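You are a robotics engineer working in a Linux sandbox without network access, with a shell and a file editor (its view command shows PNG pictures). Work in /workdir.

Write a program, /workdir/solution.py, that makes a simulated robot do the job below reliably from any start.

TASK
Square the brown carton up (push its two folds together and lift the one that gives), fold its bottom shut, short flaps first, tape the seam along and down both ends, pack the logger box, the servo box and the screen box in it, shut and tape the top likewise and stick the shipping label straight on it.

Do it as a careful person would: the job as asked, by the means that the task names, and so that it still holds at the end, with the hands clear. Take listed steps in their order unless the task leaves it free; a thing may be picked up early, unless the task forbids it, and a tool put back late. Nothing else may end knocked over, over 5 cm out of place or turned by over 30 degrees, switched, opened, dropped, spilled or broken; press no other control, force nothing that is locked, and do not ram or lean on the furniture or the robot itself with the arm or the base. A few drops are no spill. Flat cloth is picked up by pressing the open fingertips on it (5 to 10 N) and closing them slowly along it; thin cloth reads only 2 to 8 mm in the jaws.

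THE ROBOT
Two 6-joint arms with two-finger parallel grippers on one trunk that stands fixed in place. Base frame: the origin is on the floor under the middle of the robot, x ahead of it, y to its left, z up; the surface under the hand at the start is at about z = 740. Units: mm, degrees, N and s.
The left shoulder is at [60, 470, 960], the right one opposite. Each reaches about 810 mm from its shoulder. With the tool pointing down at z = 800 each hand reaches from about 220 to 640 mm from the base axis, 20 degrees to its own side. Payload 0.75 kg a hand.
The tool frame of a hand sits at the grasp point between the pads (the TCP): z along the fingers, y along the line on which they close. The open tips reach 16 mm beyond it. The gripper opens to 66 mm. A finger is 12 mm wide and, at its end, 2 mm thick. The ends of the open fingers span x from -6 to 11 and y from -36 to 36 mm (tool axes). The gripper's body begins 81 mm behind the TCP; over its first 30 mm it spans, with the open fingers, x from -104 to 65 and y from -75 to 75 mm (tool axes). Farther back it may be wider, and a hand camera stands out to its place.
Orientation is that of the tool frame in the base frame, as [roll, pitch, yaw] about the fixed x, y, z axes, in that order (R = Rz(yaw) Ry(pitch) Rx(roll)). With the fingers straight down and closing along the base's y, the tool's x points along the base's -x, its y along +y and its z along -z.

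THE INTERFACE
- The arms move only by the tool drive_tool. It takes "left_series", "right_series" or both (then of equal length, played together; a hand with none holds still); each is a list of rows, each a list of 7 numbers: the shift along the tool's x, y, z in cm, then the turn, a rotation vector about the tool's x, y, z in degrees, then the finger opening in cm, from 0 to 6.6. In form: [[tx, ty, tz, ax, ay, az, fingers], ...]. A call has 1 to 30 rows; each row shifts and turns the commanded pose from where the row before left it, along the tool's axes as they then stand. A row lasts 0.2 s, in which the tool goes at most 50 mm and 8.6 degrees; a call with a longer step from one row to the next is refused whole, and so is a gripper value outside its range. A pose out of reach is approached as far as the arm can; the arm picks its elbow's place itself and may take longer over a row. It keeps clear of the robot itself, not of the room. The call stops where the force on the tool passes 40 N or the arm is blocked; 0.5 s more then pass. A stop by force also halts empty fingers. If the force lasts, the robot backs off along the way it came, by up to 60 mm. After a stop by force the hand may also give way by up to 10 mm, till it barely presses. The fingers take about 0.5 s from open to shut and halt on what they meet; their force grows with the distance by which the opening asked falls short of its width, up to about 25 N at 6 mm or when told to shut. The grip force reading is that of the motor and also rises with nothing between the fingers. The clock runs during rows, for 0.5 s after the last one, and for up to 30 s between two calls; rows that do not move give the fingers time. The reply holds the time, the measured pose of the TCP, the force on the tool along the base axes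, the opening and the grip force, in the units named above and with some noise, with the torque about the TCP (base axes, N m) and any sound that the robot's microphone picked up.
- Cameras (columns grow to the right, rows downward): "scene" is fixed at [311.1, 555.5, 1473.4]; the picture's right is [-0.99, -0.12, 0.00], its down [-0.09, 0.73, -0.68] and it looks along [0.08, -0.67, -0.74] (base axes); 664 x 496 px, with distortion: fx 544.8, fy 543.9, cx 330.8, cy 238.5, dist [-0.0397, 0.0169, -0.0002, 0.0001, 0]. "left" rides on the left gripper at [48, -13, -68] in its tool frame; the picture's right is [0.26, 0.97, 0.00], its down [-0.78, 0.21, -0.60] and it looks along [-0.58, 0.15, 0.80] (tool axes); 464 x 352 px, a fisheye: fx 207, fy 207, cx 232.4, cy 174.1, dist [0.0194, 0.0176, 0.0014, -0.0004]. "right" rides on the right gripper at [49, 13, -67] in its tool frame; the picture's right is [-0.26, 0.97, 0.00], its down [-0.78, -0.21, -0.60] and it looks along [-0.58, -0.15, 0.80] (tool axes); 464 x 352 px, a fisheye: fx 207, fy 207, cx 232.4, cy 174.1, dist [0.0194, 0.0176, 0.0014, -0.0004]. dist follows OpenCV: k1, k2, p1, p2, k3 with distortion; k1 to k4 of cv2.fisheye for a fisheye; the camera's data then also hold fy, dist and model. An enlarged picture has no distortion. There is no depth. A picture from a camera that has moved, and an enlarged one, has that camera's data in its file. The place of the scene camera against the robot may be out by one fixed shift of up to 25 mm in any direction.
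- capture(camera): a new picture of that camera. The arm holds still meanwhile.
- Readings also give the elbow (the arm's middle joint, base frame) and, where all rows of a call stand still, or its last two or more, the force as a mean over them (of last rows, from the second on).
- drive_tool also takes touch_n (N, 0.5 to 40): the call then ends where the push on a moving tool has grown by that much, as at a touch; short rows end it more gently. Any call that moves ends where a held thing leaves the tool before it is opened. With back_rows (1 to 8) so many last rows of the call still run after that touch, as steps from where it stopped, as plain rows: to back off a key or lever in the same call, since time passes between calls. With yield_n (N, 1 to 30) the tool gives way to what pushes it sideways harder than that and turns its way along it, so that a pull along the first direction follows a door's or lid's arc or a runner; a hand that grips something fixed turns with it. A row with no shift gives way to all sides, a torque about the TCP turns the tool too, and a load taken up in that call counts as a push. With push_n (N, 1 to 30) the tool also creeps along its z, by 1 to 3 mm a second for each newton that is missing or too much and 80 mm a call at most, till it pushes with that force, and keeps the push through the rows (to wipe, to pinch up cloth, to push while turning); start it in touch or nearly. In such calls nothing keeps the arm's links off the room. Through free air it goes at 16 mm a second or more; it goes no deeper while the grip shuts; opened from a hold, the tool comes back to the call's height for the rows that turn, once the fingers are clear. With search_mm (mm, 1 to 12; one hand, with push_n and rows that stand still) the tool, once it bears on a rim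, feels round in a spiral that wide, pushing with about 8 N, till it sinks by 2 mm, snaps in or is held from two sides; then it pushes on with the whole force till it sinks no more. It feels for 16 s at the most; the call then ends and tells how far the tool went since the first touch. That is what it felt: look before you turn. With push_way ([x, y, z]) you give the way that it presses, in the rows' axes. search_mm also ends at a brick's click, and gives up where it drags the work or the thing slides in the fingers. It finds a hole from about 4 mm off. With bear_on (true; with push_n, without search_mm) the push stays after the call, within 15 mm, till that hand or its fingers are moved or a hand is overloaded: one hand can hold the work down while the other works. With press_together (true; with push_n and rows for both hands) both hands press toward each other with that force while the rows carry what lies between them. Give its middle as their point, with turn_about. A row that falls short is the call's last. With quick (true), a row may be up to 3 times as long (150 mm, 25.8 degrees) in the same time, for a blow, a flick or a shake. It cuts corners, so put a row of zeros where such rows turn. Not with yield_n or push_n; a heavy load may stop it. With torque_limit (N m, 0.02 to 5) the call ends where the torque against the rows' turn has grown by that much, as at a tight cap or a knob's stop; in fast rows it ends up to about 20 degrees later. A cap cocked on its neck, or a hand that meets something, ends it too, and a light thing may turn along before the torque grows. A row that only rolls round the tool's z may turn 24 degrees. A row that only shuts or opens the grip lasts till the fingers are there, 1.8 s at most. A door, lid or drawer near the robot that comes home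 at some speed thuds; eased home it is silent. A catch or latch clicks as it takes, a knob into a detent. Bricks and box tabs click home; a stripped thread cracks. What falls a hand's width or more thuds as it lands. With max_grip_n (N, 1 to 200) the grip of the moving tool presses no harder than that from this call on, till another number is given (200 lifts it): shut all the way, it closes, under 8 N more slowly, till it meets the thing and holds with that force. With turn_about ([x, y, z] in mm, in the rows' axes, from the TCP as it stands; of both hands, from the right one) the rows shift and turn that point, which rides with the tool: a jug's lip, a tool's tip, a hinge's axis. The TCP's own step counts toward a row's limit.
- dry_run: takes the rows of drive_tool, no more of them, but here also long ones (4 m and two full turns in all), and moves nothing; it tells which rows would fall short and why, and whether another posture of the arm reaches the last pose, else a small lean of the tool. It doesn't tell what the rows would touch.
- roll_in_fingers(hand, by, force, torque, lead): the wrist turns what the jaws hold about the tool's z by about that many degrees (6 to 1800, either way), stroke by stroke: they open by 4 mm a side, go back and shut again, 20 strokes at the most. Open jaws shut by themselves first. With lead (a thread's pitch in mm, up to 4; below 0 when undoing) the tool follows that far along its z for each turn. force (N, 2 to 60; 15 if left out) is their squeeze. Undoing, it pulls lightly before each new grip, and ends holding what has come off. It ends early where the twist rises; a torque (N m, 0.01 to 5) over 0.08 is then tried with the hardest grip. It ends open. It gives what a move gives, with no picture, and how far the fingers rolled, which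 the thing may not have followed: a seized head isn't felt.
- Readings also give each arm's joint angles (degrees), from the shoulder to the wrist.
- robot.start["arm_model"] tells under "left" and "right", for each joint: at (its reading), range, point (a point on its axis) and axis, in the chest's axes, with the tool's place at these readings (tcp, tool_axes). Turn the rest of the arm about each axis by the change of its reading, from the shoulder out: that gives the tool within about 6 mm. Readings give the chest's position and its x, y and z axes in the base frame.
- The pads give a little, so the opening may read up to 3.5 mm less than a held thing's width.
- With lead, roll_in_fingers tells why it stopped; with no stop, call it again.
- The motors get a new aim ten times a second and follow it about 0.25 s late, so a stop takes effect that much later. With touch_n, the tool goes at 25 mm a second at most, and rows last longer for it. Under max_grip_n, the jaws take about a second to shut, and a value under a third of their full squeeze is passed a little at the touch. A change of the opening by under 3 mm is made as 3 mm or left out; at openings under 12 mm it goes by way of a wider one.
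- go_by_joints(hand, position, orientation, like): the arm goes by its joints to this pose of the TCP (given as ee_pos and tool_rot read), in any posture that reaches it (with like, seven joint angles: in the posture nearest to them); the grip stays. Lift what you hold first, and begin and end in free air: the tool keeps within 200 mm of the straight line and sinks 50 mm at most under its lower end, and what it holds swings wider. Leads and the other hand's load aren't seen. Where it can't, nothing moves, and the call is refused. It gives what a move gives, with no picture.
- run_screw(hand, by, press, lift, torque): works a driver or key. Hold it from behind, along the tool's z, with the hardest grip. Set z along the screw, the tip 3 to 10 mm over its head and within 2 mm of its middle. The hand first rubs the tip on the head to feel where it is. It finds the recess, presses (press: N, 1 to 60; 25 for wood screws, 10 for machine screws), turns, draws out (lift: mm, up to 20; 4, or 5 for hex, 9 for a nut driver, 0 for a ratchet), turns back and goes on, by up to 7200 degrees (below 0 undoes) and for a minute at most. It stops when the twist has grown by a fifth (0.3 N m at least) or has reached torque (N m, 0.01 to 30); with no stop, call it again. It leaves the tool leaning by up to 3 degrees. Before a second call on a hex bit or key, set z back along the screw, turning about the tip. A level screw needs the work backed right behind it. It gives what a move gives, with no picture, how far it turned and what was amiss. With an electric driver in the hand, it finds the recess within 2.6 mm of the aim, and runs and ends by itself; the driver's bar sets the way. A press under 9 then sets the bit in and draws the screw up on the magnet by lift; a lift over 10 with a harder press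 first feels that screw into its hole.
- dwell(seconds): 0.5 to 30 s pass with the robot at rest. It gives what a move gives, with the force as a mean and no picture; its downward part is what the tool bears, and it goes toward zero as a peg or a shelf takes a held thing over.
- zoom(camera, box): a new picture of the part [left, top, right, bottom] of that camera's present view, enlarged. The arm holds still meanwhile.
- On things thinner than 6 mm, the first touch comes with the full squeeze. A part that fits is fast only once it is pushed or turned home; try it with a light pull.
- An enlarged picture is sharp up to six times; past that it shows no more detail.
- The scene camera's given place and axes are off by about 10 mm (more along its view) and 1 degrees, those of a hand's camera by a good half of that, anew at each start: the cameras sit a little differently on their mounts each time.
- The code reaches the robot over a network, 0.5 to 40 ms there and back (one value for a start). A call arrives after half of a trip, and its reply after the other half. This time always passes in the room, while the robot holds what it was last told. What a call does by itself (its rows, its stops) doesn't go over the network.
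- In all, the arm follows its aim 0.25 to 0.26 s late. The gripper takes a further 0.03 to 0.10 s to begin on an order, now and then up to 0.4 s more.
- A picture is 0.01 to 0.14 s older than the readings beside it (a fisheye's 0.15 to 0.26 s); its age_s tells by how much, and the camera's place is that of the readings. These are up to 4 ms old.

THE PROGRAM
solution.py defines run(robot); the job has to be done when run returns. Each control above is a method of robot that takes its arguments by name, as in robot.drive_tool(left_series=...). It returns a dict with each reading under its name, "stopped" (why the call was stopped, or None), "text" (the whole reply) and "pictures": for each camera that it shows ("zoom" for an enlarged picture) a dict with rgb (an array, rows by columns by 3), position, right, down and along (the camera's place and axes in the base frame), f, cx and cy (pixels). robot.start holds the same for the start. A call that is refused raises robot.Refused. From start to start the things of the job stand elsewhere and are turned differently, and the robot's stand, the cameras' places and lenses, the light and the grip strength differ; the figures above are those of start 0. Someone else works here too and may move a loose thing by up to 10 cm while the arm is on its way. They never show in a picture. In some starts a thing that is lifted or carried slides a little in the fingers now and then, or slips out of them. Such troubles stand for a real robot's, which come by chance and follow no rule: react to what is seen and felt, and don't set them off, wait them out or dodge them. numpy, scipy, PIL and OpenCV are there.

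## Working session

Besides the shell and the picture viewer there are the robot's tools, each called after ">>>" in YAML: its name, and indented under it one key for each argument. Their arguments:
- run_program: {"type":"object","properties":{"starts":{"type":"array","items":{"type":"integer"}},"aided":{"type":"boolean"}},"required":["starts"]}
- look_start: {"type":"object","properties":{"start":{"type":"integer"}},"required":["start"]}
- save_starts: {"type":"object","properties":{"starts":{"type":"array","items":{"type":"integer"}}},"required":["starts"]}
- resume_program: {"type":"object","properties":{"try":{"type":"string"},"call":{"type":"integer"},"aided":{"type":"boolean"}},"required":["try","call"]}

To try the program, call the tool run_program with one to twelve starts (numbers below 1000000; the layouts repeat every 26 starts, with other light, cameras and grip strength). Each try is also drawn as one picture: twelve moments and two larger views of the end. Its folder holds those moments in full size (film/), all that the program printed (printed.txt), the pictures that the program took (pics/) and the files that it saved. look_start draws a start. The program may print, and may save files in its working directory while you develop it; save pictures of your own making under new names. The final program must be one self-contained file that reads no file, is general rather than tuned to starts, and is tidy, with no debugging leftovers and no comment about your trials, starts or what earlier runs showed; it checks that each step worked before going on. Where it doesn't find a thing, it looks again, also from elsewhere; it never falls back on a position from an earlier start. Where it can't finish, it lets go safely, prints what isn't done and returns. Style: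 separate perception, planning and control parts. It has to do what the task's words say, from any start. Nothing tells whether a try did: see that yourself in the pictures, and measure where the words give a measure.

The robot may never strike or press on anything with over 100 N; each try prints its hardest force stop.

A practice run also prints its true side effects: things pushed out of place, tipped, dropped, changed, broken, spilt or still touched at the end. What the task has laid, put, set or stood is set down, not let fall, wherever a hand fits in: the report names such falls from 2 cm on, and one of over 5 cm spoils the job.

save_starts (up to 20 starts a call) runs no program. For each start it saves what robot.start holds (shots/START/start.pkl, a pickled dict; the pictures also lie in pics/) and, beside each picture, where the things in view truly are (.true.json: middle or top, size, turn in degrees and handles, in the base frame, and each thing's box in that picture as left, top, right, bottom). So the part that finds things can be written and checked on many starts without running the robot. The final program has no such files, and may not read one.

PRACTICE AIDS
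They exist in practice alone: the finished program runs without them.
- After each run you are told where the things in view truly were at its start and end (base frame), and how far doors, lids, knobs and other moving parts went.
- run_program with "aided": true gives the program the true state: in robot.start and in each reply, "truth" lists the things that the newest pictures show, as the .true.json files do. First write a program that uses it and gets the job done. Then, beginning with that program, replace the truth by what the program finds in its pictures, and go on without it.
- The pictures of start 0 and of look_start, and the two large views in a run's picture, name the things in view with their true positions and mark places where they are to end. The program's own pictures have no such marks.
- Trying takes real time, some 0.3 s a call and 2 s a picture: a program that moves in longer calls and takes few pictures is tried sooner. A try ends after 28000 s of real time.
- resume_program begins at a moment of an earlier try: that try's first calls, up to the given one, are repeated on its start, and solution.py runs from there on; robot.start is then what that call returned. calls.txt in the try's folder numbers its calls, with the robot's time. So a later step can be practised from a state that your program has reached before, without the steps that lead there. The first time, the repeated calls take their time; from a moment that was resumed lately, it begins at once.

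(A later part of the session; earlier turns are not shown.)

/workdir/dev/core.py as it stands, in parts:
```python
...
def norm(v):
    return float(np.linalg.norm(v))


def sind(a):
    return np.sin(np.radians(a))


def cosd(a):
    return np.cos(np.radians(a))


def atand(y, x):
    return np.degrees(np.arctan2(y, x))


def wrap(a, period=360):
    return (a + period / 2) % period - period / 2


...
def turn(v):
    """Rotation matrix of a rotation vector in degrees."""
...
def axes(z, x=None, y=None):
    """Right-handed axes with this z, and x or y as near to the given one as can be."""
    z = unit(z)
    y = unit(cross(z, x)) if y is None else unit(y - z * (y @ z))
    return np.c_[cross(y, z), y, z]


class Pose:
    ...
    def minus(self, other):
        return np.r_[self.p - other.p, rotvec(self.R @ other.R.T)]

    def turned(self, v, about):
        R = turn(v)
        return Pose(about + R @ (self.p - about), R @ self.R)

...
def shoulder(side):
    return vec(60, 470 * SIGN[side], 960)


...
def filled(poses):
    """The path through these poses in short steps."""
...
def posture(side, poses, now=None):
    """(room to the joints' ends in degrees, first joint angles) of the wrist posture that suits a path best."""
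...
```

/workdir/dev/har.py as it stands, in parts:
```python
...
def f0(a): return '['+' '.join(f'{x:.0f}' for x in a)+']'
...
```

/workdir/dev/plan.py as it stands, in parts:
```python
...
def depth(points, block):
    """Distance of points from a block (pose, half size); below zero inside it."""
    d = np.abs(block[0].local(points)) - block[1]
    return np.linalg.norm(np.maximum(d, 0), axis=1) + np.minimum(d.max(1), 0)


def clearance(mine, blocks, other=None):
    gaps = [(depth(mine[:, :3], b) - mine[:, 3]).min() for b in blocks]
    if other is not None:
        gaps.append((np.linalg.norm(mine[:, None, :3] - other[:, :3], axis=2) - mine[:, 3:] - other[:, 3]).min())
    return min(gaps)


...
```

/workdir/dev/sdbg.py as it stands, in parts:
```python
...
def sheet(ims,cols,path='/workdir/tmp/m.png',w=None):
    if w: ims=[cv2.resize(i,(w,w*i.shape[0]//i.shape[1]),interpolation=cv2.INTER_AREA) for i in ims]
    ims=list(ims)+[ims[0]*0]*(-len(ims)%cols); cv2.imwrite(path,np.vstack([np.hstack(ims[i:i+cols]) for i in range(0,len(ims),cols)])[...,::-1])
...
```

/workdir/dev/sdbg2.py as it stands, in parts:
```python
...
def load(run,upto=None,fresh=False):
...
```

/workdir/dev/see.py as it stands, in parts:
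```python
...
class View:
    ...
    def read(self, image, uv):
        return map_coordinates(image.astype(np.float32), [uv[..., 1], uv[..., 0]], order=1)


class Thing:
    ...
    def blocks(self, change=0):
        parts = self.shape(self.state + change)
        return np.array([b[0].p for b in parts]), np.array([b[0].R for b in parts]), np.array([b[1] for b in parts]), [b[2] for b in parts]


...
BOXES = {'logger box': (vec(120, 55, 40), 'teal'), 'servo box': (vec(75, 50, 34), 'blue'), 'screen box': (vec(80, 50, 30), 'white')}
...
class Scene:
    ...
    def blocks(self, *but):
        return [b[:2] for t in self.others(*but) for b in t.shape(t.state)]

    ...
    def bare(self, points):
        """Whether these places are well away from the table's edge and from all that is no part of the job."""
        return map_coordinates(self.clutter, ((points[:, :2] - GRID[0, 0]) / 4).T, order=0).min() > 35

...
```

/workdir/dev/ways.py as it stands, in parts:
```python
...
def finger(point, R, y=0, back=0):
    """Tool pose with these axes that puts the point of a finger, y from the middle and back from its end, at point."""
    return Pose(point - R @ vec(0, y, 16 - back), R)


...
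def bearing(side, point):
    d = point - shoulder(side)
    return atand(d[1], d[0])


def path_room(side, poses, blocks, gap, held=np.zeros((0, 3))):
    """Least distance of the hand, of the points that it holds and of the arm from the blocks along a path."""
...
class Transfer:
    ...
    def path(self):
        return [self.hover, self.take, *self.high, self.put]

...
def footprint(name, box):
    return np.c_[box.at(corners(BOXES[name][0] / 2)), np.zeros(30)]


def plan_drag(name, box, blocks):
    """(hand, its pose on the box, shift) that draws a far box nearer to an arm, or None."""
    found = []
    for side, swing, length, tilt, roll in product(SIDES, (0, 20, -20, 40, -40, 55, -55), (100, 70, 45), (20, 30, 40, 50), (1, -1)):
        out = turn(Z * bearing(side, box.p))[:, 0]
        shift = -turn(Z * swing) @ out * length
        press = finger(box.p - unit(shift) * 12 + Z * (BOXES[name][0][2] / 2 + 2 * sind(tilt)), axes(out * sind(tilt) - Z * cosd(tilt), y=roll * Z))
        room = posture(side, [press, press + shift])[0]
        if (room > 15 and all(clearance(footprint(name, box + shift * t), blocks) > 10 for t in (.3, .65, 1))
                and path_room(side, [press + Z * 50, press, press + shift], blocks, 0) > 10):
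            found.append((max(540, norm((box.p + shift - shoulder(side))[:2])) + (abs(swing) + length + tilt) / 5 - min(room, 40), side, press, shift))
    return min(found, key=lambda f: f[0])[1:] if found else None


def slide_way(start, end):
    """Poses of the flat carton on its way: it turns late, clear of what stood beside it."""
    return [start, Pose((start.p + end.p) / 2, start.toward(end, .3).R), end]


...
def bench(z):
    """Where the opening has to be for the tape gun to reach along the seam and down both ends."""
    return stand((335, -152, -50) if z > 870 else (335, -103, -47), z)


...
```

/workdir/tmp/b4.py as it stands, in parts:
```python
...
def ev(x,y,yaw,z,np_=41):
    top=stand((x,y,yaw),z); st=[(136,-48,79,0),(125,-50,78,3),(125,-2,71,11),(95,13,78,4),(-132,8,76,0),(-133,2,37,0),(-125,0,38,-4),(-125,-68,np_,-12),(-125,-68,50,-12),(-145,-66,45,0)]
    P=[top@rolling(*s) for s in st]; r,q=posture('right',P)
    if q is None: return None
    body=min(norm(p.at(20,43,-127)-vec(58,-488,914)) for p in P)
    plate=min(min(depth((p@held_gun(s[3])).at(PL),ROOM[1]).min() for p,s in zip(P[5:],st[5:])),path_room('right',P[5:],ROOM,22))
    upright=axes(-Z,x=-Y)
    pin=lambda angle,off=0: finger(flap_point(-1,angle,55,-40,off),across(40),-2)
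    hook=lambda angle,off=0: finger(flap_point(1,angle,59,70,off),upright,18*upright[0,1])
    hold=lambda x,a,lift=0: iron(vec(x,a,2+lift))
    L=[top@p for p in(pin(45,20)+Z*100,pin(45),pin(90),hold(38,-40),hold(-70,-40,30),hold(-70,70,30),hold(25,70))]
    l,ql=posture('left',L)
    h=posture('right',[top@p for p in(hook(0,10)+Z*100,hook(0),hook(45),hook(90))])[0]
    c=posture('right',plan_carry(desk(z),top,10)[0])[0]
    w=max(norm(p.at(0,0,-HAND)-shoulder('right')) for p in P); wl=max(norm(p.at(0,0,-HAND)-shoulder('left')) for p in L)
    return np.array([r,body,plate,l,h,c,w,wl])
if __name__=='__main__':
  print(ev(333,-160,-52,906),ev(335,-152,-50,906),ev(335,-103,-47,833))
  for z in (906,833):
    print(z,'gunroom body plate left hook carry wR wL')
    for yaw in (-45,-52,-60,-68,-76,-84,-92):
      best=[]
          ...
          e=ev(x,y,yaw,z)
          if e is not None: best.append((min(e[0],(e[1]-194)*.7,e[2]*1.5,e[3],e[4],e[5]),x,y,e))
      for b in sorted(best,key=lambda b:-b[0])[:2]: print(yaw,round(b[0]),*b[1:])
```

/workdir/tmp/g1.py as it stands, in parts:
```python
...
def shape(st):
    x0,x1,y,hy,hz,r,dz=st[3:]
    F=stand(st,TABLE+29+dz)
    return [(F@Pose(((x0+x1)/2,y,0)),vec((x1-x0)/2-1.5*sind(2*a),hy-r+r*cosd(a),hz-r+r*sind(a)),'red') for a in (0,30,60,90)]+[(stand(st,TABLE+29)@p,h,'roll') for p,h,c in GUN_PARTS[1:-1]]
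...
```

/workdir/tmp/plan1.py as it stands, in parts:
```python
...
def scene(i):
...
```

View /workdir/tmp/m.png

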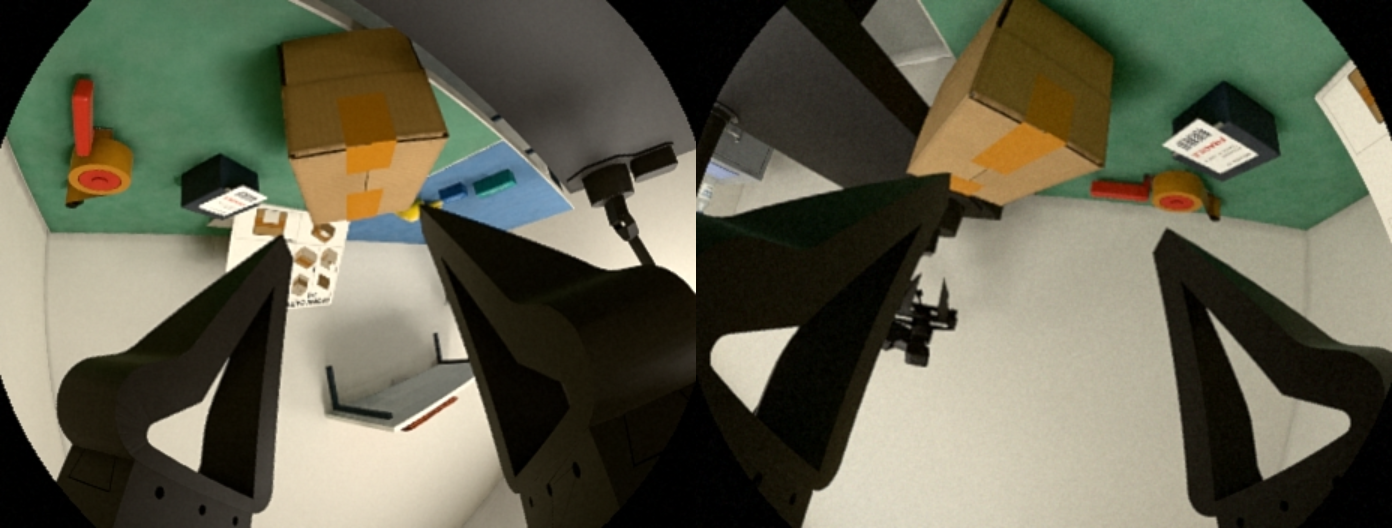

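```bash
cd /workdir && python3 - <<'E'
s=open('tmp/b4.py').read()
a=s.index('st=['); b=s.index('\n',a)
s=s[:a]+'st=[(136,-44,79,0),(125,-44,78,3),(125,-2,71,11),(95,13,78,4),(-132,8,76,0),(-133,-7,37,0),(-125,-10,38,-4),(-125,-45,41,-11),(-125,-45,53,-11),(-145,-44,48,0)]'+s[b:]
s=s.replace("    return np.array([r,body,plate,l,h,c,w,wl])","    qs=[q]\n    for p in filled(P): qs.append(ik('right',p,qs[-1],None))\n    qs=np.array(qs)\n    return np.array([r,body,plate,l,h,c,w,wl,np.abs(qs[:,4]).min(),np.abs(np.diff(qs,axis=0)).max()])")
s=s.replace("(-45,-52,-60,-68,-76,-84,-92)","(-44,-48,-52,-64,-72,-78,-84,-88)").replace("e[4],e[5]),x","e[4],e[5],605-e[6]),x")
open('tmp/b4.py','w').write(s)
E
python3 tmp/b4.py
```

```text
[ 13. 223.  44.  43.  20.  55. 565. 567.  87.  20.] [ 17. 228.  48.  49.  18.  55. 575. 563.  87.  18.] [ 12. 200.  29.  32.  28.  47. 584. 517.  69.  19.]
906 gunroom body plate left hook carry wR wL
-44 17 320 -135 [ 17. 233.  42.  56.  17.  53. 585. 554.  90.  19.]
-44 15 335 -150 [ 15. 236.  55.  47.  16.  55. 589. 572.  93.  19.]
-48 17 320 -135 [ 17. 229.  38.  56.  18.  55. 576. 547.  85.  18.]
-48 17 335 -150 [ 17. 230.  50.  51.  18.  55. 580. 565.  89.  18.]
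-52 17 350 -165 [ 17. 228.  59.  37.  18.  55. 577. 577.  88.  18.]
-52 16 335 -150 [ 16. 227.  46.  44.  19.  55. 572. 558.  84.  18.]
-64 12 395 -180 [ 16. 238.  90.  12.  14.  55. 582. 592.  72.  19.]
-64 -12 365 -180 [ 13. 227.  62. -12.  21.  55. 556. 581.  72.  19.]
-72 6 395 -150 [ 15. 264.  87.   6.  12.  55. 572. 576.  20.  31.]
-72 6 410 -165 [ 15. 259. 101.   6.   8.  55. 580. 597.  35.  22.]
-78 -14 395 -120 [-14. 300.  86.  19.  -1.  54. 567. 567.   3.  82.]
-78 -196 395 -135 [-196.  289.   86.   17.   13.   55.  562.  578.    6.  265.]
-84 -225 395 -105 [-225.  333.   86.   28.    3.   53.  556.  571.    5.  293.]
-84 -227 395 -120 [-227.  321.   86.   26.   13.   53.  550.  582.    5.  295.]
-88 -227 410 -120 [-227.  339.  101.    7.   10.   52.  551.  602.    7.  296.]
-88 -236 395 -135 [-236.  325.   88.    4.   18.   52.  533.  603.   11.  304.]
833 gunroom body plate left hook carry wR wL
-44 9 320 -75 [ 13. 212.  19.  36.  24.  47. 596. 491.  67.  20.]
-44 8 350 -120 [ 18. 205.  46.  43.  27.  47. 593. 543.  77.  20.]
-48 10 320 -75 [ 10. 211.  12.  25.  26.  47. 586. 484.  60.  19.]
-48 10 320 -60 [ 11. 222.  12.  22.  22.  47. 595. 470.  57.  20.]
-52 10 335 -75 [ 10. 219.  21.  10.  24.  47. 588. 482.  55.  21.]
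-52 10 350 -90 [ 11. 215.  36.  10.  24.  47. 591. 501.  60.  20.]Traceback (most recent call last):
  File "/workdir/tmp/b4.py", line 32, in <module>
    e=ev(x,y,yaw,z)
  File "/workdir/tmp/b4.py", line 22, in ev
    qs=np.array(qs)
ValueError: setting an array element with a sequence. The requested array has an inhomogeneous shape after 1 dimensions. The detected shape was (19,) + inhomogeneous part.
```

```bash
cd /workdir && sed -i "s/    if q is None: return None/    if q is None or r<0: return None/; s/for z in (906,833):/for z in (833,):/; s/(-44,-48,-52,-64,-72,-78,-84,-88)/(-40,-46,-68,-72,-76,-80,-84,-88)/" tmp/b4.py && python3 tmp/b4.py
```

```text
[ 13. 223.  44.  43.  20.  55. 565. 567.  87.  20.] [ 17. 228.  48.  49.  18.  55. 575. 563.  87.  18.] [ 12. 200.  29.  32.  28.  47. 584. 517.  69.  19.]
833 gunroom body plate left hook carry wR wL
-40 11 350 -135 [ 23. 210.  52.  35.  28.  47. 594. 565.  83.  20.]
-40 9 320 -90 [ 17. 208.  26.  49.  26.  47. 596. 514.  75.  20.]
-46 12 320 -75 [ 12. 211.  15.  31.  25.  47. 591. 488.  64.  20.]
-46 10 335 -90 [ 13. 209.  30.  32.  25.  47. 594. 506.  68.  20.]
-68 11 395 -90 [ 12. 255.  52.  11.  16.  47. 585. 517.  25.  42.]
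-68 11 380 -75 [ 13. 263.  42.  11.  20.  47. 580. 496.  22.  55.]
-72 12 410 -105 [ 12. 258.  61.  20.  21.  47. 580. 547.  22.  52.]
-72 10 410 -120 [ 10. 246.  61.  18.  24.  47. 573. 558.  22.  47.]
-76 24 350 -45 [ 24. 314.  16.  34.  26.  47. 548. 472.   5.  45.]
-76 21 350 -60 [ 21. 300.  16.  31.  28.  47. 539. 483.   6.  40.]
-80 25 365 -60 [ 25. 318.  30.  39.  27.  47. 539. 503.   2.  34.]
-80 23 350 -45 [ 28. 332.  15.  40.  27.  47. 535. 481.   2.  40.]
-84 26 380 -60 [ 29. 338.  39.  43.  26.  47. 539. 524.   2.  38.]
-84 26 395 -75 [ 26. 325.  48.  41.  26.  47. 544. 545.   2.  42.]
-88 25 410 -90 [ 28. 332.  59.  25.  27.  47. 538. 577.   1.  35.]
-88 24 410 -75 [ 31. 346.  59.  34.  24.  47. 545. 567.   2.  37.]
```

```bash
cd /workdir && cat tmp/plan1.py; cat > tmp/b5.py <<'E'
import sys; sys.path.insert(0,'/workdir/tmp')
from b4 import *
for b in ((335,-152,-50,906),(335,-148,-47,906),(345,-125,-43,833),(345,-120,-42,833),(350,-130,-41,833),(340,-115,-42,833),(345,-128,-40,833)): print(b,ev(*b))
E
python3 tmp/b5.py
```

```text
"""offline check of staging/slide plans on all layouts from truth"""
import sys,json,glob,time; sys.path.insert(0,'/workdir/dev')
from har import *
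def scene(i):
    t={}
    for f in glob.glob(f'/workdir/shots/{i}/pics/*.true.json'):
        for k in json.load(open(f))['things']: t[k['name']]=k
    S=Scene(); g=lambda n:vec(*t['brown carton '+n]['centre'][:2])
    u=unit(g('back wall')-g('left wall')); S['carton'].state=vec(*(g('back wall')-150*u),atand(u[1],u[0]),2.5); S.known.add('carton')
    for n in ('label','tape gun',*BOXES):
        k=t.get(TN.get(n,n))
        if k: S[n].state=vec(*k['centre'][:2],k['yaw']+(90 if n=='label' or (n in BOXES and k['size'][1]>k['size'][0]) else 0)); S.known.add(n)
    return S
if __name__=='__main__':
  for i in map(int,sys.argv[1:]) if sys.argv[1:] else range(26):
    S=scene(i); t0=time.time(); out=[]
    box=lambda n:S[n].shape(S[n].state)[0][0]
    foot=lambda n:np.c_[box(n).at(corners(BOXES[n][0]/2)),np.zeros(30)]
    bare=lambda p: not((p[:,0]>465)&(p[:,1]>255)&(p[:,1]<475)).any()
    def stage(names,res):
        while names:
            carton=S.blocks(*(n for n in S.things if n!='carton'))
            n,w=next(((n,w) for n,w in((n,plan_staging(n,box(n),S.blocks(n,'carton'),carton,res,bare)) for n in names) if w),(None,None))
            if not w:
                n,w=next(((n,w) for n,w in((n,plan_drag(n,box(n),S.blocks(n))) for n in names) if w),(None,None))
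                if not w or len(out)>8: out.append(f'STUCK{names}'); break
                S[n].state=S[n].state+w[2]*.85; out.append(f"DRAG {n[:3]}:{w[0][0]}t{np.degrees(np.arccos(-w[1].R[2,2])):.0f}{f0(w[2][:2])}")
                if plan_packing(n,box(n),desk(833),S.blocks(n,'carton')): names.remove(n)
                continue
            out.append(f"{n[:3]}:{w.side[0]}t{np.degrees(np.arccos(-w.take.R[2,2])):.0f}r{w.room:.0f}h{w.high[-1].p[2]-w.put.p[2]:.0f}{f0(w.end.p[:2])}"); names.remove(n); S[n].state=vec(*w.end.p[:2],atand(w.end.R[1,0],w.end.R[0,0]))
    start=stand(S['carton'].state); g,end=plan_slide(start,S.blocks('carton',*BOXES)); res=WORK+[(p@Pose((35,0,0)),vec(270,125,100)) for p in slide_way(start,end)]
    stage([n for n in BOXES if clearance(foot(n),res)<3],res)
    way=slide_way(start,end)
    out.append(f"| v{g['right'].at(0,0,16)[1]:.0f} "+' '.join(f"r{posture(s,[p@g[s] for p in way])[0]:.0f}c{path_room(s,[p@g[s] for p in way],S.blocks('carton'),0):.0f}" for s in SIDES)+' |')
    S['carton'].state[:3]=(330,80,-90)
    stage([n for n in BOXES if clearance(foot(n),WORK)<0 or not plan_packing(n,box(n),desk(833),S.blocks(n,'carton'))],WORK)
    out.append('sq %.0f'%path_room('right',[FLAT@fold_tips('right',14,0)],S.blocks('carton'),0))
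    out.append(''.join((w.side[0] if (w:=plan_packing(n,box(n),desk(833),S.blocks(n,'carton'))) else '-') for n in BOXES))
    print(i,*out,f'{time.time()-t0:.0f}s',flush=True)
(335, -152, -50, 906) [ 17. 228.  48.  49.  18.  55. 575. 563.  87.  18.]
(335, -148, -47, 906) [ 17. 232.  51.  51.  17.  55. 583. 565.  90.  19.]
(345, -125, -43, 833) [ 18. 202.  44.  47.  29.  47. 589. 548.  79.  20.]
(345, -120, -42, 833) [ 20. 206.  45.  49.  27.  47. 594. 545.  79.  20.]
(350, -130, -41, 833) [ 22. 208.  50.  40.  28.  47. 594. 558.  82.  20.]
(340, -115, -42, 833) [ 19. 205.  42.  48.  28.  47. 592. 539.  78.  20.]
(345, -128, -40, 833) [ 22. 208.  48.  41.  28.  47. 593. 557.  82.  20.]
```

```bash
cd /workdir && sed -i 's/return stand((335, -152, -50) if z > 870 else (335, -103, -47), z)/return stand((335, -150, -49) if z > 870 else (345, -125, -41), z)/' dev/ways.py && cat > tmp/far.py <<'E'
import sys; sys.path.insert(0,'/workdir/tmp')
from plan1 import *
for i in range(26):
    S=scene(i); o=[]
    for n in BOXES:
        st=S[n].state; p=vec(st[0],st[1],0); s=min(SIDES,key=lambda s:norm((p-shoulder(s))[:2]))
        o.append(f"{n[:3]}({st[0]:.0f},{st[1]:.0f}) "+' '.join(f"{s[0]}{norm((p-shoulder(s))[:2]):.0f}/{wrap(st[2]-bearing(s,p),180):.0f}" for s in SIDES))
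    print(i,f0(S['carton'].state[:3]),*o,'lab',f0(S['label'].state),'gun',f0(S['tape gun'].state))
E
python3 tmp/far.py; time python3 tmp/plan1.py 7 8 9 13 15 17
```

```text
0 [324 -44 -95] log(542,143) l582/-83 r780/11 ser(605,-196) l861/-78 r610/24 scr(520,-31) l680/-58 r636/31 lab [539 -321 3] gun [458 -501 3]
1 [348 -39 -81] log(364,184) l417/83 r721/-25 ser(584,179) l599/41 r834/-39 scr(569,-72) l744/37 r646/-48 lab [603 -262 18] gun [548 -480 13]
2 [377 -108 -84] log(562,185) l577/-61 r825/36 ser(381,85) l501/-23 r641/47 scr(584,-85) l763/32 r650/-51 lab [630 -346 6] gun [432 -519 -2]
3 [415 -155 -90] log(556,28) l664/29 r703/-58 ser(569,125) l615/-82 r783/15 scr(627,-256) l921/43 r606/-30 lab [630 -380 0] gun [449 -546 10]
4 [371 -70 -66] log(365,207) l403/6 r743/79 ser(574,119) l622/-57 r782/40 scr(638,-90) l805/-90 r692/13 lab [626 -242 -18] gun [497 -474 -11]
5 [392 -117 -103] log(413,154) l474/86 r717/-17 ser(567,37) l667/15 r717/-70 scr(604,-144) l820/-89 r634/12 lab [562 -310 -8] gun [451 -471 -3]
6 [376 -100 -101] log(458,80) l557/62 r679/-36 ser(581,-155) l814/-45 r609/54 scr(552,-281) l898/-72 r527/30 lab [580 -430 0] gun [385 -601 3]
7 [371 -67 -80] log(454,226) l463/90 r800/-2 ser(647,112) l688/67 r827/-9 scr(565,6) l686/60 r694/-26 lab [628 -236 6] gun [498 -458 16]
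8 [424 -112 -89] log(317,213) l363/-30 r730/36 ser(456,180) l491/39 r761/-56 scr(608,67) l680/-90 r767/10 lab [612 -223 -28] gun [0 0 0]
9 [415 -55 -90] log(611,29) l706/-19 r743/80 ser(583,161) l607/44 r820/-37 scr(674,-129) l858/-64 r702/43 lab [630 -280 0] gun [449 -446 10]
10 [342 -50 -76] log(610,100) l663/54 r792/-26 ser(591,-210) l863/40 r591/-38 scr(599,-87) l775/41 r661/-40 lab [621 -350 7] gun [454 -506 3]
11 [395 -151 -51] log(448,79) l551/56 r672/-44 ser(322,131) l428/-76 r656/-14 scr(634,-120) l823/15 r672/-62 lab [669 -407 -5] gun [442 -580 2]
12 [371 -86 -109] log(338,125) l443/37 r657/-79 ser(603,108) l653/-30 r793/69 scr(590,-15) l718/22 r699/-61 lab [566 -303 19] gun [493 -520 9]
13 [400 -186 -105] log(416,98) l515/-74 r670/2 ser(609,55) l688/0 r760/-81 scr(640,-103) l815/7 r686/-70 lab [611 -282 5] gun [460 -550 35]
14 [310 -8 -83] log(601,-39) l743/9 r692/-73 ser(397,181) l444/-26 r733/50 scr(576,-185) l834/-66 r589/33 lab [590 -321 -7] gun [0 0 0]
15 [415 -55 -90] log(383,202) l420/71 r746/-33 ser(609,54) l689/-81 r759/18 scr(606,-82) l776/-39 r670/61 lab [630 -280 0] gun [449 -446 10]
16 [372 -62 -97] log(290,148) l396/-33 r659/23 ser(522,178) l547/-50 r796/43 scr(393,137) l471/30 r692/-76 lab [626 -237 -20] gun [0 0 0]
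17 [381 -7 -92] log(356,210) l394/51 r742/-56 ser(581,150) l611/-39 r810/59 scr(608,-150) l827/-29 r635/72 lab [630 -280 0] gun [449 -446 10]
18 [341 -55 -80] log(324,138) l424/15 r663/76 ser(438,222) l452/-58 r789/28 scr(613,-155) l835/39 r636/-39 lab [580 -280 0] gun [0 0 0]
19 [415 -155 -90] log(391,125) l478/76 r681/-31 ser(565,136) l605/36 r789/-47 scr(508,47) l616/-32 r684/56 lab [630 -380 0] gun [449 -546 10]
20 [283 -27 -88] log(581,-31) l723/-11 r681/85 ser(449,152) l502/45 r734/-52 scr(583,135) l621/54 r800/-28 lab [564 -253 11] gun [0 0 0]
21 [294 29 -103] log(526,27) l643/4 r681/-87 ser(462,-126) l719/81 r529/-16 scr(450,213) l467/-10 r787/77 lab [488 -264 -6] gun [468 -452 -15]
22 [474 -19 -111] log(370,219) l399/-46 r756/29 ser(304,68) l470/-35 r591/20 scr(539,197) l551/-70 r821/26 lab [617 -226 -8] gun [0 0 0]
23 [378 -71 -76] log(322,121) l436/76 r646/-43 ser(583,-35) l727/34 r680/-50 scr(492,116) l559/74 r728/-19 lab [601 -243 -2] gun [547 -490 7]
24 [365 -116 -75] log(387,172) l442/50 r720/-55 ser(543,47) l642/7 r708/-81 scr(612,-81) l780/-47 r675/53 lab [578 -311 -1] gun [418 -528 20]
25 [396 -100 -77] log(417,166) l469/-30 r729/49 ser(611,165) l630/-51 r841/51 scr(639,-165) l859/43 r654/-33 lab [673 -308 -5] gun [427 -425 12]
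7 log:lt0r53h45[400 430] | v0 r46c76 r54c30 | scr:rt40r21h110[520 -320] DRAG ser:lt50[-85 52] sq 53 llr 2s
8 log:lt0r35h45[310 460] ser:lt0r59h45[460 520] | v0 r46c73 r53c110 | DRAG scr:lt50[-81 59] scr:lt10r21h45[550 190] sq 117 lll 2s
9 ser:lt20r39h45[400 430] | v0 r46c79 r54c15 | log:lt50r21h45[550 520] DRAG scr:rt40[-99 -16] sq 65 llr 1s
13 log:lt0r55h45[400 430] | v0 r30c52 r34c50 | ser:lt40r32h110[520 520] DRAG scr:rt50[-85 -53] sq 110 llr 2s
15 log:lt0r54h45[400 430] | v0 r46c76 r54c15 | scr:rt40r20h45[460 -320] DRAG ser:lt50[-80 60] ser:lt20r19h45[520 520] sq 32 llr 2s
17 log:lt0r48h45[370 430] | v0 r46c64 r52c63 | DRAG scr:rt30[-86 -50] sq 65 llr 2s
real	0m10.901s
user	0m10.958s
sys	0m0.065s
```

```bash
cd /workdir && cat dev/sdbg2.py dev/sdbg.py tmp/v.py; python3 - <<'E'
import sys; sys.path.insert(0,'/workdir/dev')
from sdbg2 import *
eyes,V=load('105_start8'); print([v.n for v in V])
sheet([cv2.resize(v.raw,None,fx=1.3,fy=1.3) for v in (V[0],V[2],V[4],V[6])],2)
E
```

```text
from har import *
from sdbg import draw, sheet, classes
def load(run,upto=None,fresh=False):
    d=glob.glob(f'/workdir/runs/{run}')[0]; eyes=pickle.load(open(d+'/eyes.pkl','rb')) if os.path.exists(d+'/eyes.pkl') else pickle.load(open(sorted(glob.glob(d+'/state_*.pkl'))[0],'rb'))['eyes']; out=[]
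    if fresh:
        for e in eyes.values(): e.shift=np.zeros(6); e.arm.errors=np.zeros(11); e.gain=np.ones(3)
    with open(d+'/views.pkl','rb') as f:
        while True:
            try: r=pickle.load(f)
            except EOFError: break
            if upto and r['n']>upto: break
            e=eyes[r['side']]; e.arm.q,e.arm.gap=r['q'],r['gap']; v=View(e,cv2.imdecode(r['raw'],1),r['other']); v.n,v.truth,v.things=r['n'],r['truth'],{n:Thing(*t) for n,t in r['things'].items()}; out.append(v)
    return eyes,out
from see import *
import pickle
np.set_printoptions(precision=2,suppress=True,linewidth=200)
def draw(v,things,reach=3,k=2):
    im=cv2.resize((np.clip(v.rgb*1.2,0,1)**.8*255*(.6+.4*v.free[...,None])).astype(np.uint8),None,fx=k,fy=k,interpolation=cv2.INTER_CUBIC)
    parts=[t.blocks() for t in things]; c,f,h=(np.concatenate([p[i] for p in parts]) for i in range(3)); names=np.concatenate([p[3] for p in parts])
    b,pl,uv,out=outline(v,c,f,h,names)
    if len(b):
        off,good=edges(v,names[b],uv,out,reach)
        for u,o,g in zip(uv,off,good): cv2.circle(im,((u+.5)*k-.5).round().astype(int),1,(255,0,255) if not g else (0,255,255) if abs(o)<1 else (255,255,0),-1)
    return im
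def sheet(ims,cols,path='/workdir/tmp/m.png',w=None):
    if w: ims=[cv2.resize(i,(w,w*i.shape[0]//i.shape[1]),interpolation=cv2.INTER_AREA) for i in ims]
    ims=list(ims)+[ims[0]*0]*(-len(ims)%cols); cv2.imwrite(path,np.vstack([np.hstack(ims[i:i+cols]) for i in range(0,len(ims),cols)])[...,::-1])
BOXES={'logger box':((120,55,40),'teal'),'servo box':((75,50,34),'blue'),'screen box':((80,50,30),'white')}
def true_things(T):
    a=vec(*T['brown carton back wall']['pivot'])-vec(*T['brown carton left wall']['centre'])
    out=[Thing(lying_carton,[*T['brown carton']['centre'][:2],atand(a[1],a[0]),2],[50,50,20,.3])]
    for n,(size,k) in BOXES.items():
        t=T[n]; out.append(Thing(partial(box_shape,size,k),[*t['centre'][:2],t['yaw']+90*(t['size'][1]>t['size'][0])],[50,50,20]))
    return out
def load_set(st):
    D=pickle.load(open(f'/workdir/runs/007_start{st}/calib.pkl','rb')); views=[]; eyes={}
    for h in SIDES:
        d=[x for x in D['data'] if x['h']==h]; arm=Arm(h,d[0]['r']); e=eyes[h]=Eye(arm,d[0]['pic']); e.balance([x['pic']['rgb'] for x in d[:6]])
        for x in d: arm.read(x['r']); views.append(View(e,x['pic']['rgb']))
    return D['truth'],eyes,views
PAL=dict(mat=(0,90,0),dark=(40,40,40),card=(200,150,90),teal=(0,255,255),blue=(0,0,255),white=(255,255,255),roll=(255,120,0),red=(255,0,0))
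def classes(v):
    im=np.full(v.rgb.shape,110,np.uint8)
    for k,c in PAL.items():
        if k in v.masks: im[v.masks[k]]=c
    return np.hstack([(np.clip(v.rgb*1.2,0,1)*255).astype(np.uint8),im])
import sys; sys.path.insert(0,'/workdir/dev')
from sdbg2 import *
eyes,V=load(sys.argv[1]); ns=[int(a) for a in sys.argv[2:]]
sel=[min(V,key=lambda v:abs(v.n-n)) for n in ns]; print([v.n for v in sel])
sheet([draw(v,list(v.things.values())) for v in sel],min(3,len(sel)),w=600)
[474, 479, 491, 499, 503, 508, 519, 526, 530, 533]
```

View /workdir/tmp/m.png

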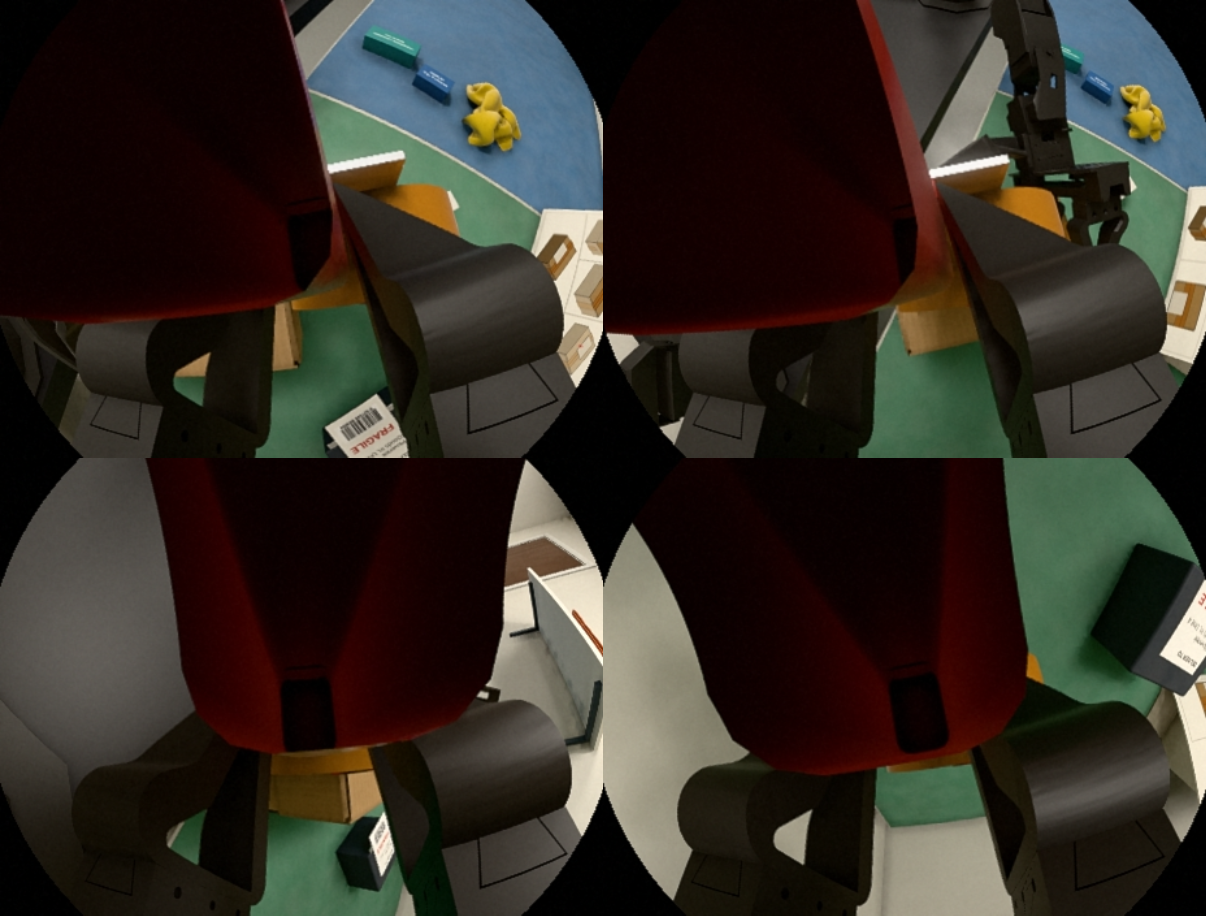

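```bash
cd /workdir && python3 - <<'E'
s=open('dev/ways.py').read()
a=s.index("def plan_drag"); b=s.index("def slide_way")
s=s[:a]+'''def remoteness(box):
    """How far an arm has to stretch to take a box lengthwise."""
    return min(norm((box.at(end * 140, 0, 0) - shoulder(side))[:2]) for side in SIDES for end in (1, -1))


def plan_push(name, box, blocks, bare):
    """(hand, its pose on the box, the box's poses) for one open finger to steer a far box nearer by its end face, or None."""
    size, found = BOXES[name][0], []
    for side, tail, bend, run in product(SIDES, (0, 180), (0, 20, 35, 50), (0, 40, 80, 120)):
        start = box @ Pose(R=turn(Z * tail))
        out = np.sign(start.R[:, 1] @ (box.p - shoulder(side)))
        way = [start @ Pose().turned(-out * Z * bend * k / 3, -out * Y * 90) for k in range(4)]
        way.append(way[-1] @ Pose(X * run))
        score = max(500, remoteness(way[-1])) + (bend + run) / 10
        if score < remoteness(box) - 15 and all(clearance(p := footprint(name, b), blocks) > 10 and bare(p) for b in filled(way)[5:]):
            for tilt in (25, 35, 45, 52):
                R = turn(-16 * Y) @ axes(out * Y * sind(tilt) - Z * cosd(tilt), y=-out * X)
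                grip = finger(vec(-size[0] / 2, out * 12, size[2] / 2 - 12), R, out * 33)
                path = [start @ (grip - X * 12) + Z * z for z in (45, 0)] + [b @ grip for b in way]
                room = posture(side, path)[0]
                if room > 10 and path_room(side, path, [*ROOM, *blocks], 66) > 5:
                    found.append((score - 2 * min(room, 25), side, grip, way))
    return min(found, key=lambda f: f[0])[1:] if found else None


'''+s[b:]
open('dev/ways.py','w').write(s)
s=open('tmp/plan1.py').read()
s=s.replace("plan_drag(n,box(n),S.blocks(n))","plan_push(n,box(n),S.blocks(n),bare)")
s=s.replace("""S[n].state=S[n].state+w[2]*.85; out.append(f"DRAG {n[:3]}:{w[0][0]}t{np.degrees(np.arccos(-w[1].R[2,2])):.0f}{f0(w[2][:2])}")""","""e=w[2][-1]; S[n].state=vec(*e.p[:2],atand(e.R[1,0],e.R[0,0])); out.append(f"PUSH {n[:3]}:{w[0][0]}t{np.degrees(np.arccos(-w[1].R[2,2])):.0f}{f0(e.minus(w[2][0])[[0,1,5]])}r{posture(w[0],[b@w[1] for b in w[2]])[0]:.0f}")""")
open('tmp/plan1.py','w').write(s)
E
time python3 tmp/plan1.py 7 8 9 13 15 17
```

```text
7 log:lt0r53h45[400 430] | v0 r46c76 r54c30 | scr:rt40r21h110[520 -320] STUCK['servo box'] sq 53 l-r 1s
8 log:lt0r35h45[310 460] ser:lt0r59h45[460 520] | v0 r46c73 r53c110 | PUSH scr:lt47[-71 -97 0]r35 scr:rt30r43h110[520 -350] sq 60 llr 2s
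9 ser:lt20r39h45[400 430] | v0 r46c79 r54c15 | log:lt50r21h45[550 520] STUCK['screen box'] sq 65 ll- 1s
13 log:lt0r55h45[400 430] | v0 r30c52 r34c50 | ser:lt40r32h110[520 520] STUCK['screen box'] sq 110 ll- 1s
15 log:lt0r54h45[400 430] | v0 r46c76 r54c15 | scr:rt40r20h45[460 -320] PUSH ser:lt47[-79 -78 -20]r25 ser:rt30r23h65[340 -380] sq 14 lrr 2s
17 log:lt0r48h45[370 430] | v0 r46c64 r52c63 | PUSH scr:rt47[1 -31 -20]r31 STUCK['screen box'] sq 65 ll- 1s
real	0m9.150s
user	0m9.132s
sys	0m0.097s
```

```bash
cd /workdir && cat > tmp/pu.py <<'E'
import sys; sys.path.insert(0,'/workdir/tmp')
from plan1 import *
for i,name in ((7,'servo box'),(9,'screen box'),(13,'screen box'),(17,'screen box')):
    S=scene(i); S['carton'].state[:3]=(330,80,-90); box=S[name].shape(S[name].state)[0][0]; size=BOXES[name][0]
    blocks=S.blocks(*BOXES); print(i,S[name].state,remoteness(box))
    for side,tail,(bend,run) in product(SIDES,(0,180),((0,80),(20,40),(35,40),(-35,40))):
        start = box @ Pose(R=turn(Z * tail))
        out = np.sign(start.R[:, 1] @ (box.p - shoulder(side)))
        way = [start @ Pose().turned(-out * Z * bend * k / 3, -out * Y * 90*(1 if bend>=0 else -1)) for k in range(4)]
        way.append(way[-1] @ Pose(X * run)); o=[]
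        if norm((box.p-shoulder(side))[:2])>730: continue
        for tilt in (35,45,52,58):
            R = turn(-16 * Y) @ axes(out * Y * sind(tilt) - Z * cosd(tilt), y=-out * X)
            grip = finger(vec(-size[0] / 2, out * 12, size[2] / 2 - 12), R, out * 33)
            path = [start @ (grip - X * 12) + Z * z for z in (45, 0)] + [b @ grip for b in way]
            o.append(f"r{posture(side, path)[0]:.0f}t{path_room(side, path, ROOM, 66):.0f}b{path_room(side, path, blocks, 66):.0f}")
        print(' ',side,tail,bend,run,f0(way[-1].p[:2]),f'{remoteness(way[-1]):.0f} cl{min(clearance(footprint(name, b), blocks) for b in way):.0f}',*o)
E
python3 tmp/pu.py
```

```text
7 [647. 112. 216.] 646.7476791565093
  left 0 0 80 [582 65] 610 cl87 r-360t-infb-inf r-3t15b82 r8t15b72 r11t14b63
  left 0 20 40 [580 87] 571 cl87 r-360t-infb-inf r-361t-infb-inf r-16t15b92 r-8t14b86
  left 0 35 40 [556 94] 519 cl67 r-360t-infb-inf r-361t-infb-inf r-361t-infb-inf r-361t-infb-inf
  left 0 -35 40 [602 31] 618 cl115 r-360t-infb-inf r-3t15b70 r8t15b59 r-7t14b47
  left 180 0 80 [712 159] 667 cl151 r-5t-3b100 r13t-2b89 r15t-2b80 r14t-2b73
  left 180 20 40 [691 168] 693 cl151 r15t16b100 r30t15b89 r27t15b80 r26t14b73
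  left 180 35 40 [692 193] 693 cl151 r-1t16b100 r19t15b89 r-3t15b80 r-0t14b73
  left 180 -35 40 [738 130] 638 cl151 r-361t-infb-inf r-361t-infb-inf r-361t-infb-inf r-361t-infb-inf
9 [ 674. -129. -108.] 607.4075420598576
  right 0 0 80 [649 -205] 562 cl-30 r-360t-infb-inf r-360t-infb-inf r-360t-infb-inf r-360t-infb-inf
  right 0 20 40 [635 -188] 518 cl-15 r-360t-infb-inf r-360t-infb-inf r-360t-infb-inf r-360t-infb-inf
  right 0 35 40 [611 -197] 478 cl-9 r-360t-infb-inf r-360t-infb-inf r-360t-infb-inf r-360t-infb-inf
  right 0 -35 40 [685 -221] 676 cl-30 r-360t-infb-inf r-360t-infb-inf r-360t-infb-inf r-360t-infb-inf
  right 180 0 80 [699 -53] 660 cl45 r-361t-infb-inf r-361t-infb-inf r-361t-infb-inf r-361t-infb-inf
  right 180 20 40 [677 -58] 679 cl45 r-361t-infb-inf r-14t11b-1 r-6t11b7 r-6t10b10
  right 180 35 40 [663 -37] 674 cl45 r-361t-infb-inf r-8t11b-1 r1t11b7 r3t10b10
  right 180 -35 40 [737 -61] 652 cl45 r-361t-infb-inf r-361t-infb-inf r-361t-infb-inf r-361t-infb-inf
13 [ 640. -103.  -38.] 652.6725264776609
  right 0 0 80 [703 -152] 669 cl33 r3t8b-4 r18t8b-18 r19t9b-21 r19t9b-34
  right 0 20 40 [682 -160] 696 cl8 r15t12b8 r30t11b-3 r31t11b-11 r30t10b-14
  right 0 35 40 [682 -186] 680 cl-15 r-4t12b-10 r18t11b-15 r24t11b-17 r13t10b-19
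  right 0 -35 40 [731 -124] 638 cl63 r-361t-infb-inf r-361t-infb-inf r-361t-infb-inf r-361t-infb-inf
  right 180 0 80 [577 -54] 597 cl70 r-360t-infb-inf r3t11b-11 r11t11b-14 r14t10b-23
  right 180 20 40 [574 -76] 580 cl70 r-360t-infb-inf r-361t-infb-inf r-9t11b-14 r-4t10b-23
  right 180 35 40 [549 -82] 528 cl58 r-360t-infb-inf r-361t-infb-inf r-361t-infb-inf r-361t-infb-inf
  right 180 -35 40 [598 -20] 611 cl70 r-360t-infb-inf r3t11b-11 r11t11b-14 r-3t10b-23
17 [ 608. -150.  102.] 605.4452450992807
  right 0 0 80 [591 -72] 618 cl26 r47t12b-12 r-17t11b-13 r47t11b-14 r47t10b-13
  right 0 20 40 [575 -87] 622 cl26 r52t12b-12 r-17t11b-13 r35t11b-14 r49t10b-13
  right 0 35 40 [552 -76] 595 cl26 r42t12b-12 r-17t11b-13 r10t11b-14 r35t10b-13
  right 0 -35 40 [629 -59] 586 cl26 r-8t12b-12 r-17t11b-13 r-14t11b-14 r-24t10b-13
  right 180 0 80 [625 -228] 603 cl-30 r33t12b-32 r42t11b-31 r44t11b-30 r43t10b-29
  right 180 20 40 [604 -221] 536 cl-26 r21t12b-18 r31t11b-18 r33t11b-18 r32t10b-17
  right 180 35 40 [587 -241] 483 cl-13 r8t12b-11 r18t11b-11 r20t11b-10 r19t10b-10
  right 180 -35 40 [664 -224] 607 cl-30 r30t12b-31 r42t11b-32 r-2t11b-33 r25t10b-37
```

```bash
cd /workdir && cat > tmp/gr.py <<'E'
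import sys; sys.path.insert(0,'/workdir/tmp')
from plan1 import *
PAD=np.array([(x*(1+k*.22)+2.5,y,16-k*3.) for k in range(16) for x in np.linspace(-6.5,6.5,5) for y in(33,-33)])
def best(i,name):
    S=scene(i); S['carton'].state[:3]=(330,80,-90); box=S[name].shape(S[name].state)[0][0]; size=BOXES[name][0]
    blocks=S.blocks(*BOXES); out=[]
    for side,tail,tilt,yaw,lean,inset in product(SIDES,(0,180),(0,15,30,40,50),(0,10,-10,18,-18,25,-25),(0,8,-8,15,-15),(size[0]/2,30,20)):
        b=box@Pose(R=turn(Z*tail)); tip=vec(inset-size[0]/2,0,size[2]/2-16)
        if norm((box.p-shoulder(side))[:2])>740: continue
        R=turn(Z*yaw)@turn(X*lean)@axes(X*sind(tilt)-Z*cosd(tilt),y=Y); g=finger(tip,R)
        room=posture(side,[b@g])[0]
        if room<10: continue
        fitm,g=max(((depth((g+R[:,1]*d).at(PAD),(Pose(),size/2)).min(),g+R[:,1]*d) for d in range(-10,11)),key=lambda f:f[0])
        c=path_room(side,[b@g],[*ROOM,*blocks],66)
        if fitm>2 and c>2: out.append((tilt/2+1.5*abs(yaw)+2*abs(lean)+max(0,30-room)+4*max(0,6-fitm),side,tilt,yaw,lean,inset,round(room),round(fitm,1),round(c)))
    print(i,name,len(out)); [print('  ',*o) for o in sorted(out)[:4]]
for i,name in ((7,'servo box'),(8,'screen box'),(9,'screen box'),(13,'screen box'),(15,'servo box'),(17,'screen box'),(9,'logger box')): best(i,name)
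E
time python3 tmp/gr.py
```

```text
7 servo box 4
   96.2832181098315 left 30 -18 -15 20 18 2.9 5
   100.78159628938545 left 40 -18 -15 20 21 2.3 4
   105.4573480113834 left 50 -25 -8 20 19 2.1 7
   109.68801230658326 left 50 -18 -15 20 16 2.5 3
8 screen box 0
9 screen box 0
13 screen box 1
   111.33706123888436 right 50 25 8 20 13 2.1 3
15 servo box 0
17 screen box 36
   33.07865993963089 right 0 0 -15 20 28 5.7 5
   36.01357658398861 right 0 0 -15 30 25 5.7 5
   37.510433081992936 right 15 0 -8 20 16 6.4 7
   39.27653204450286 right 0 0 -15 40.0 22 5.7 5
9 logger box 60
   17.0 left 30 0 0 20 31 5.5 20
   22.0 left 40 0 0 20 43 5.5 18
   22.0 left 40 0 0 30 37 5.5 18
   24.140632598544236 left 30 0 0 30 23 5.5 20
real	0m2.950s
user	0m3.074s
sys	0m0.050s
```

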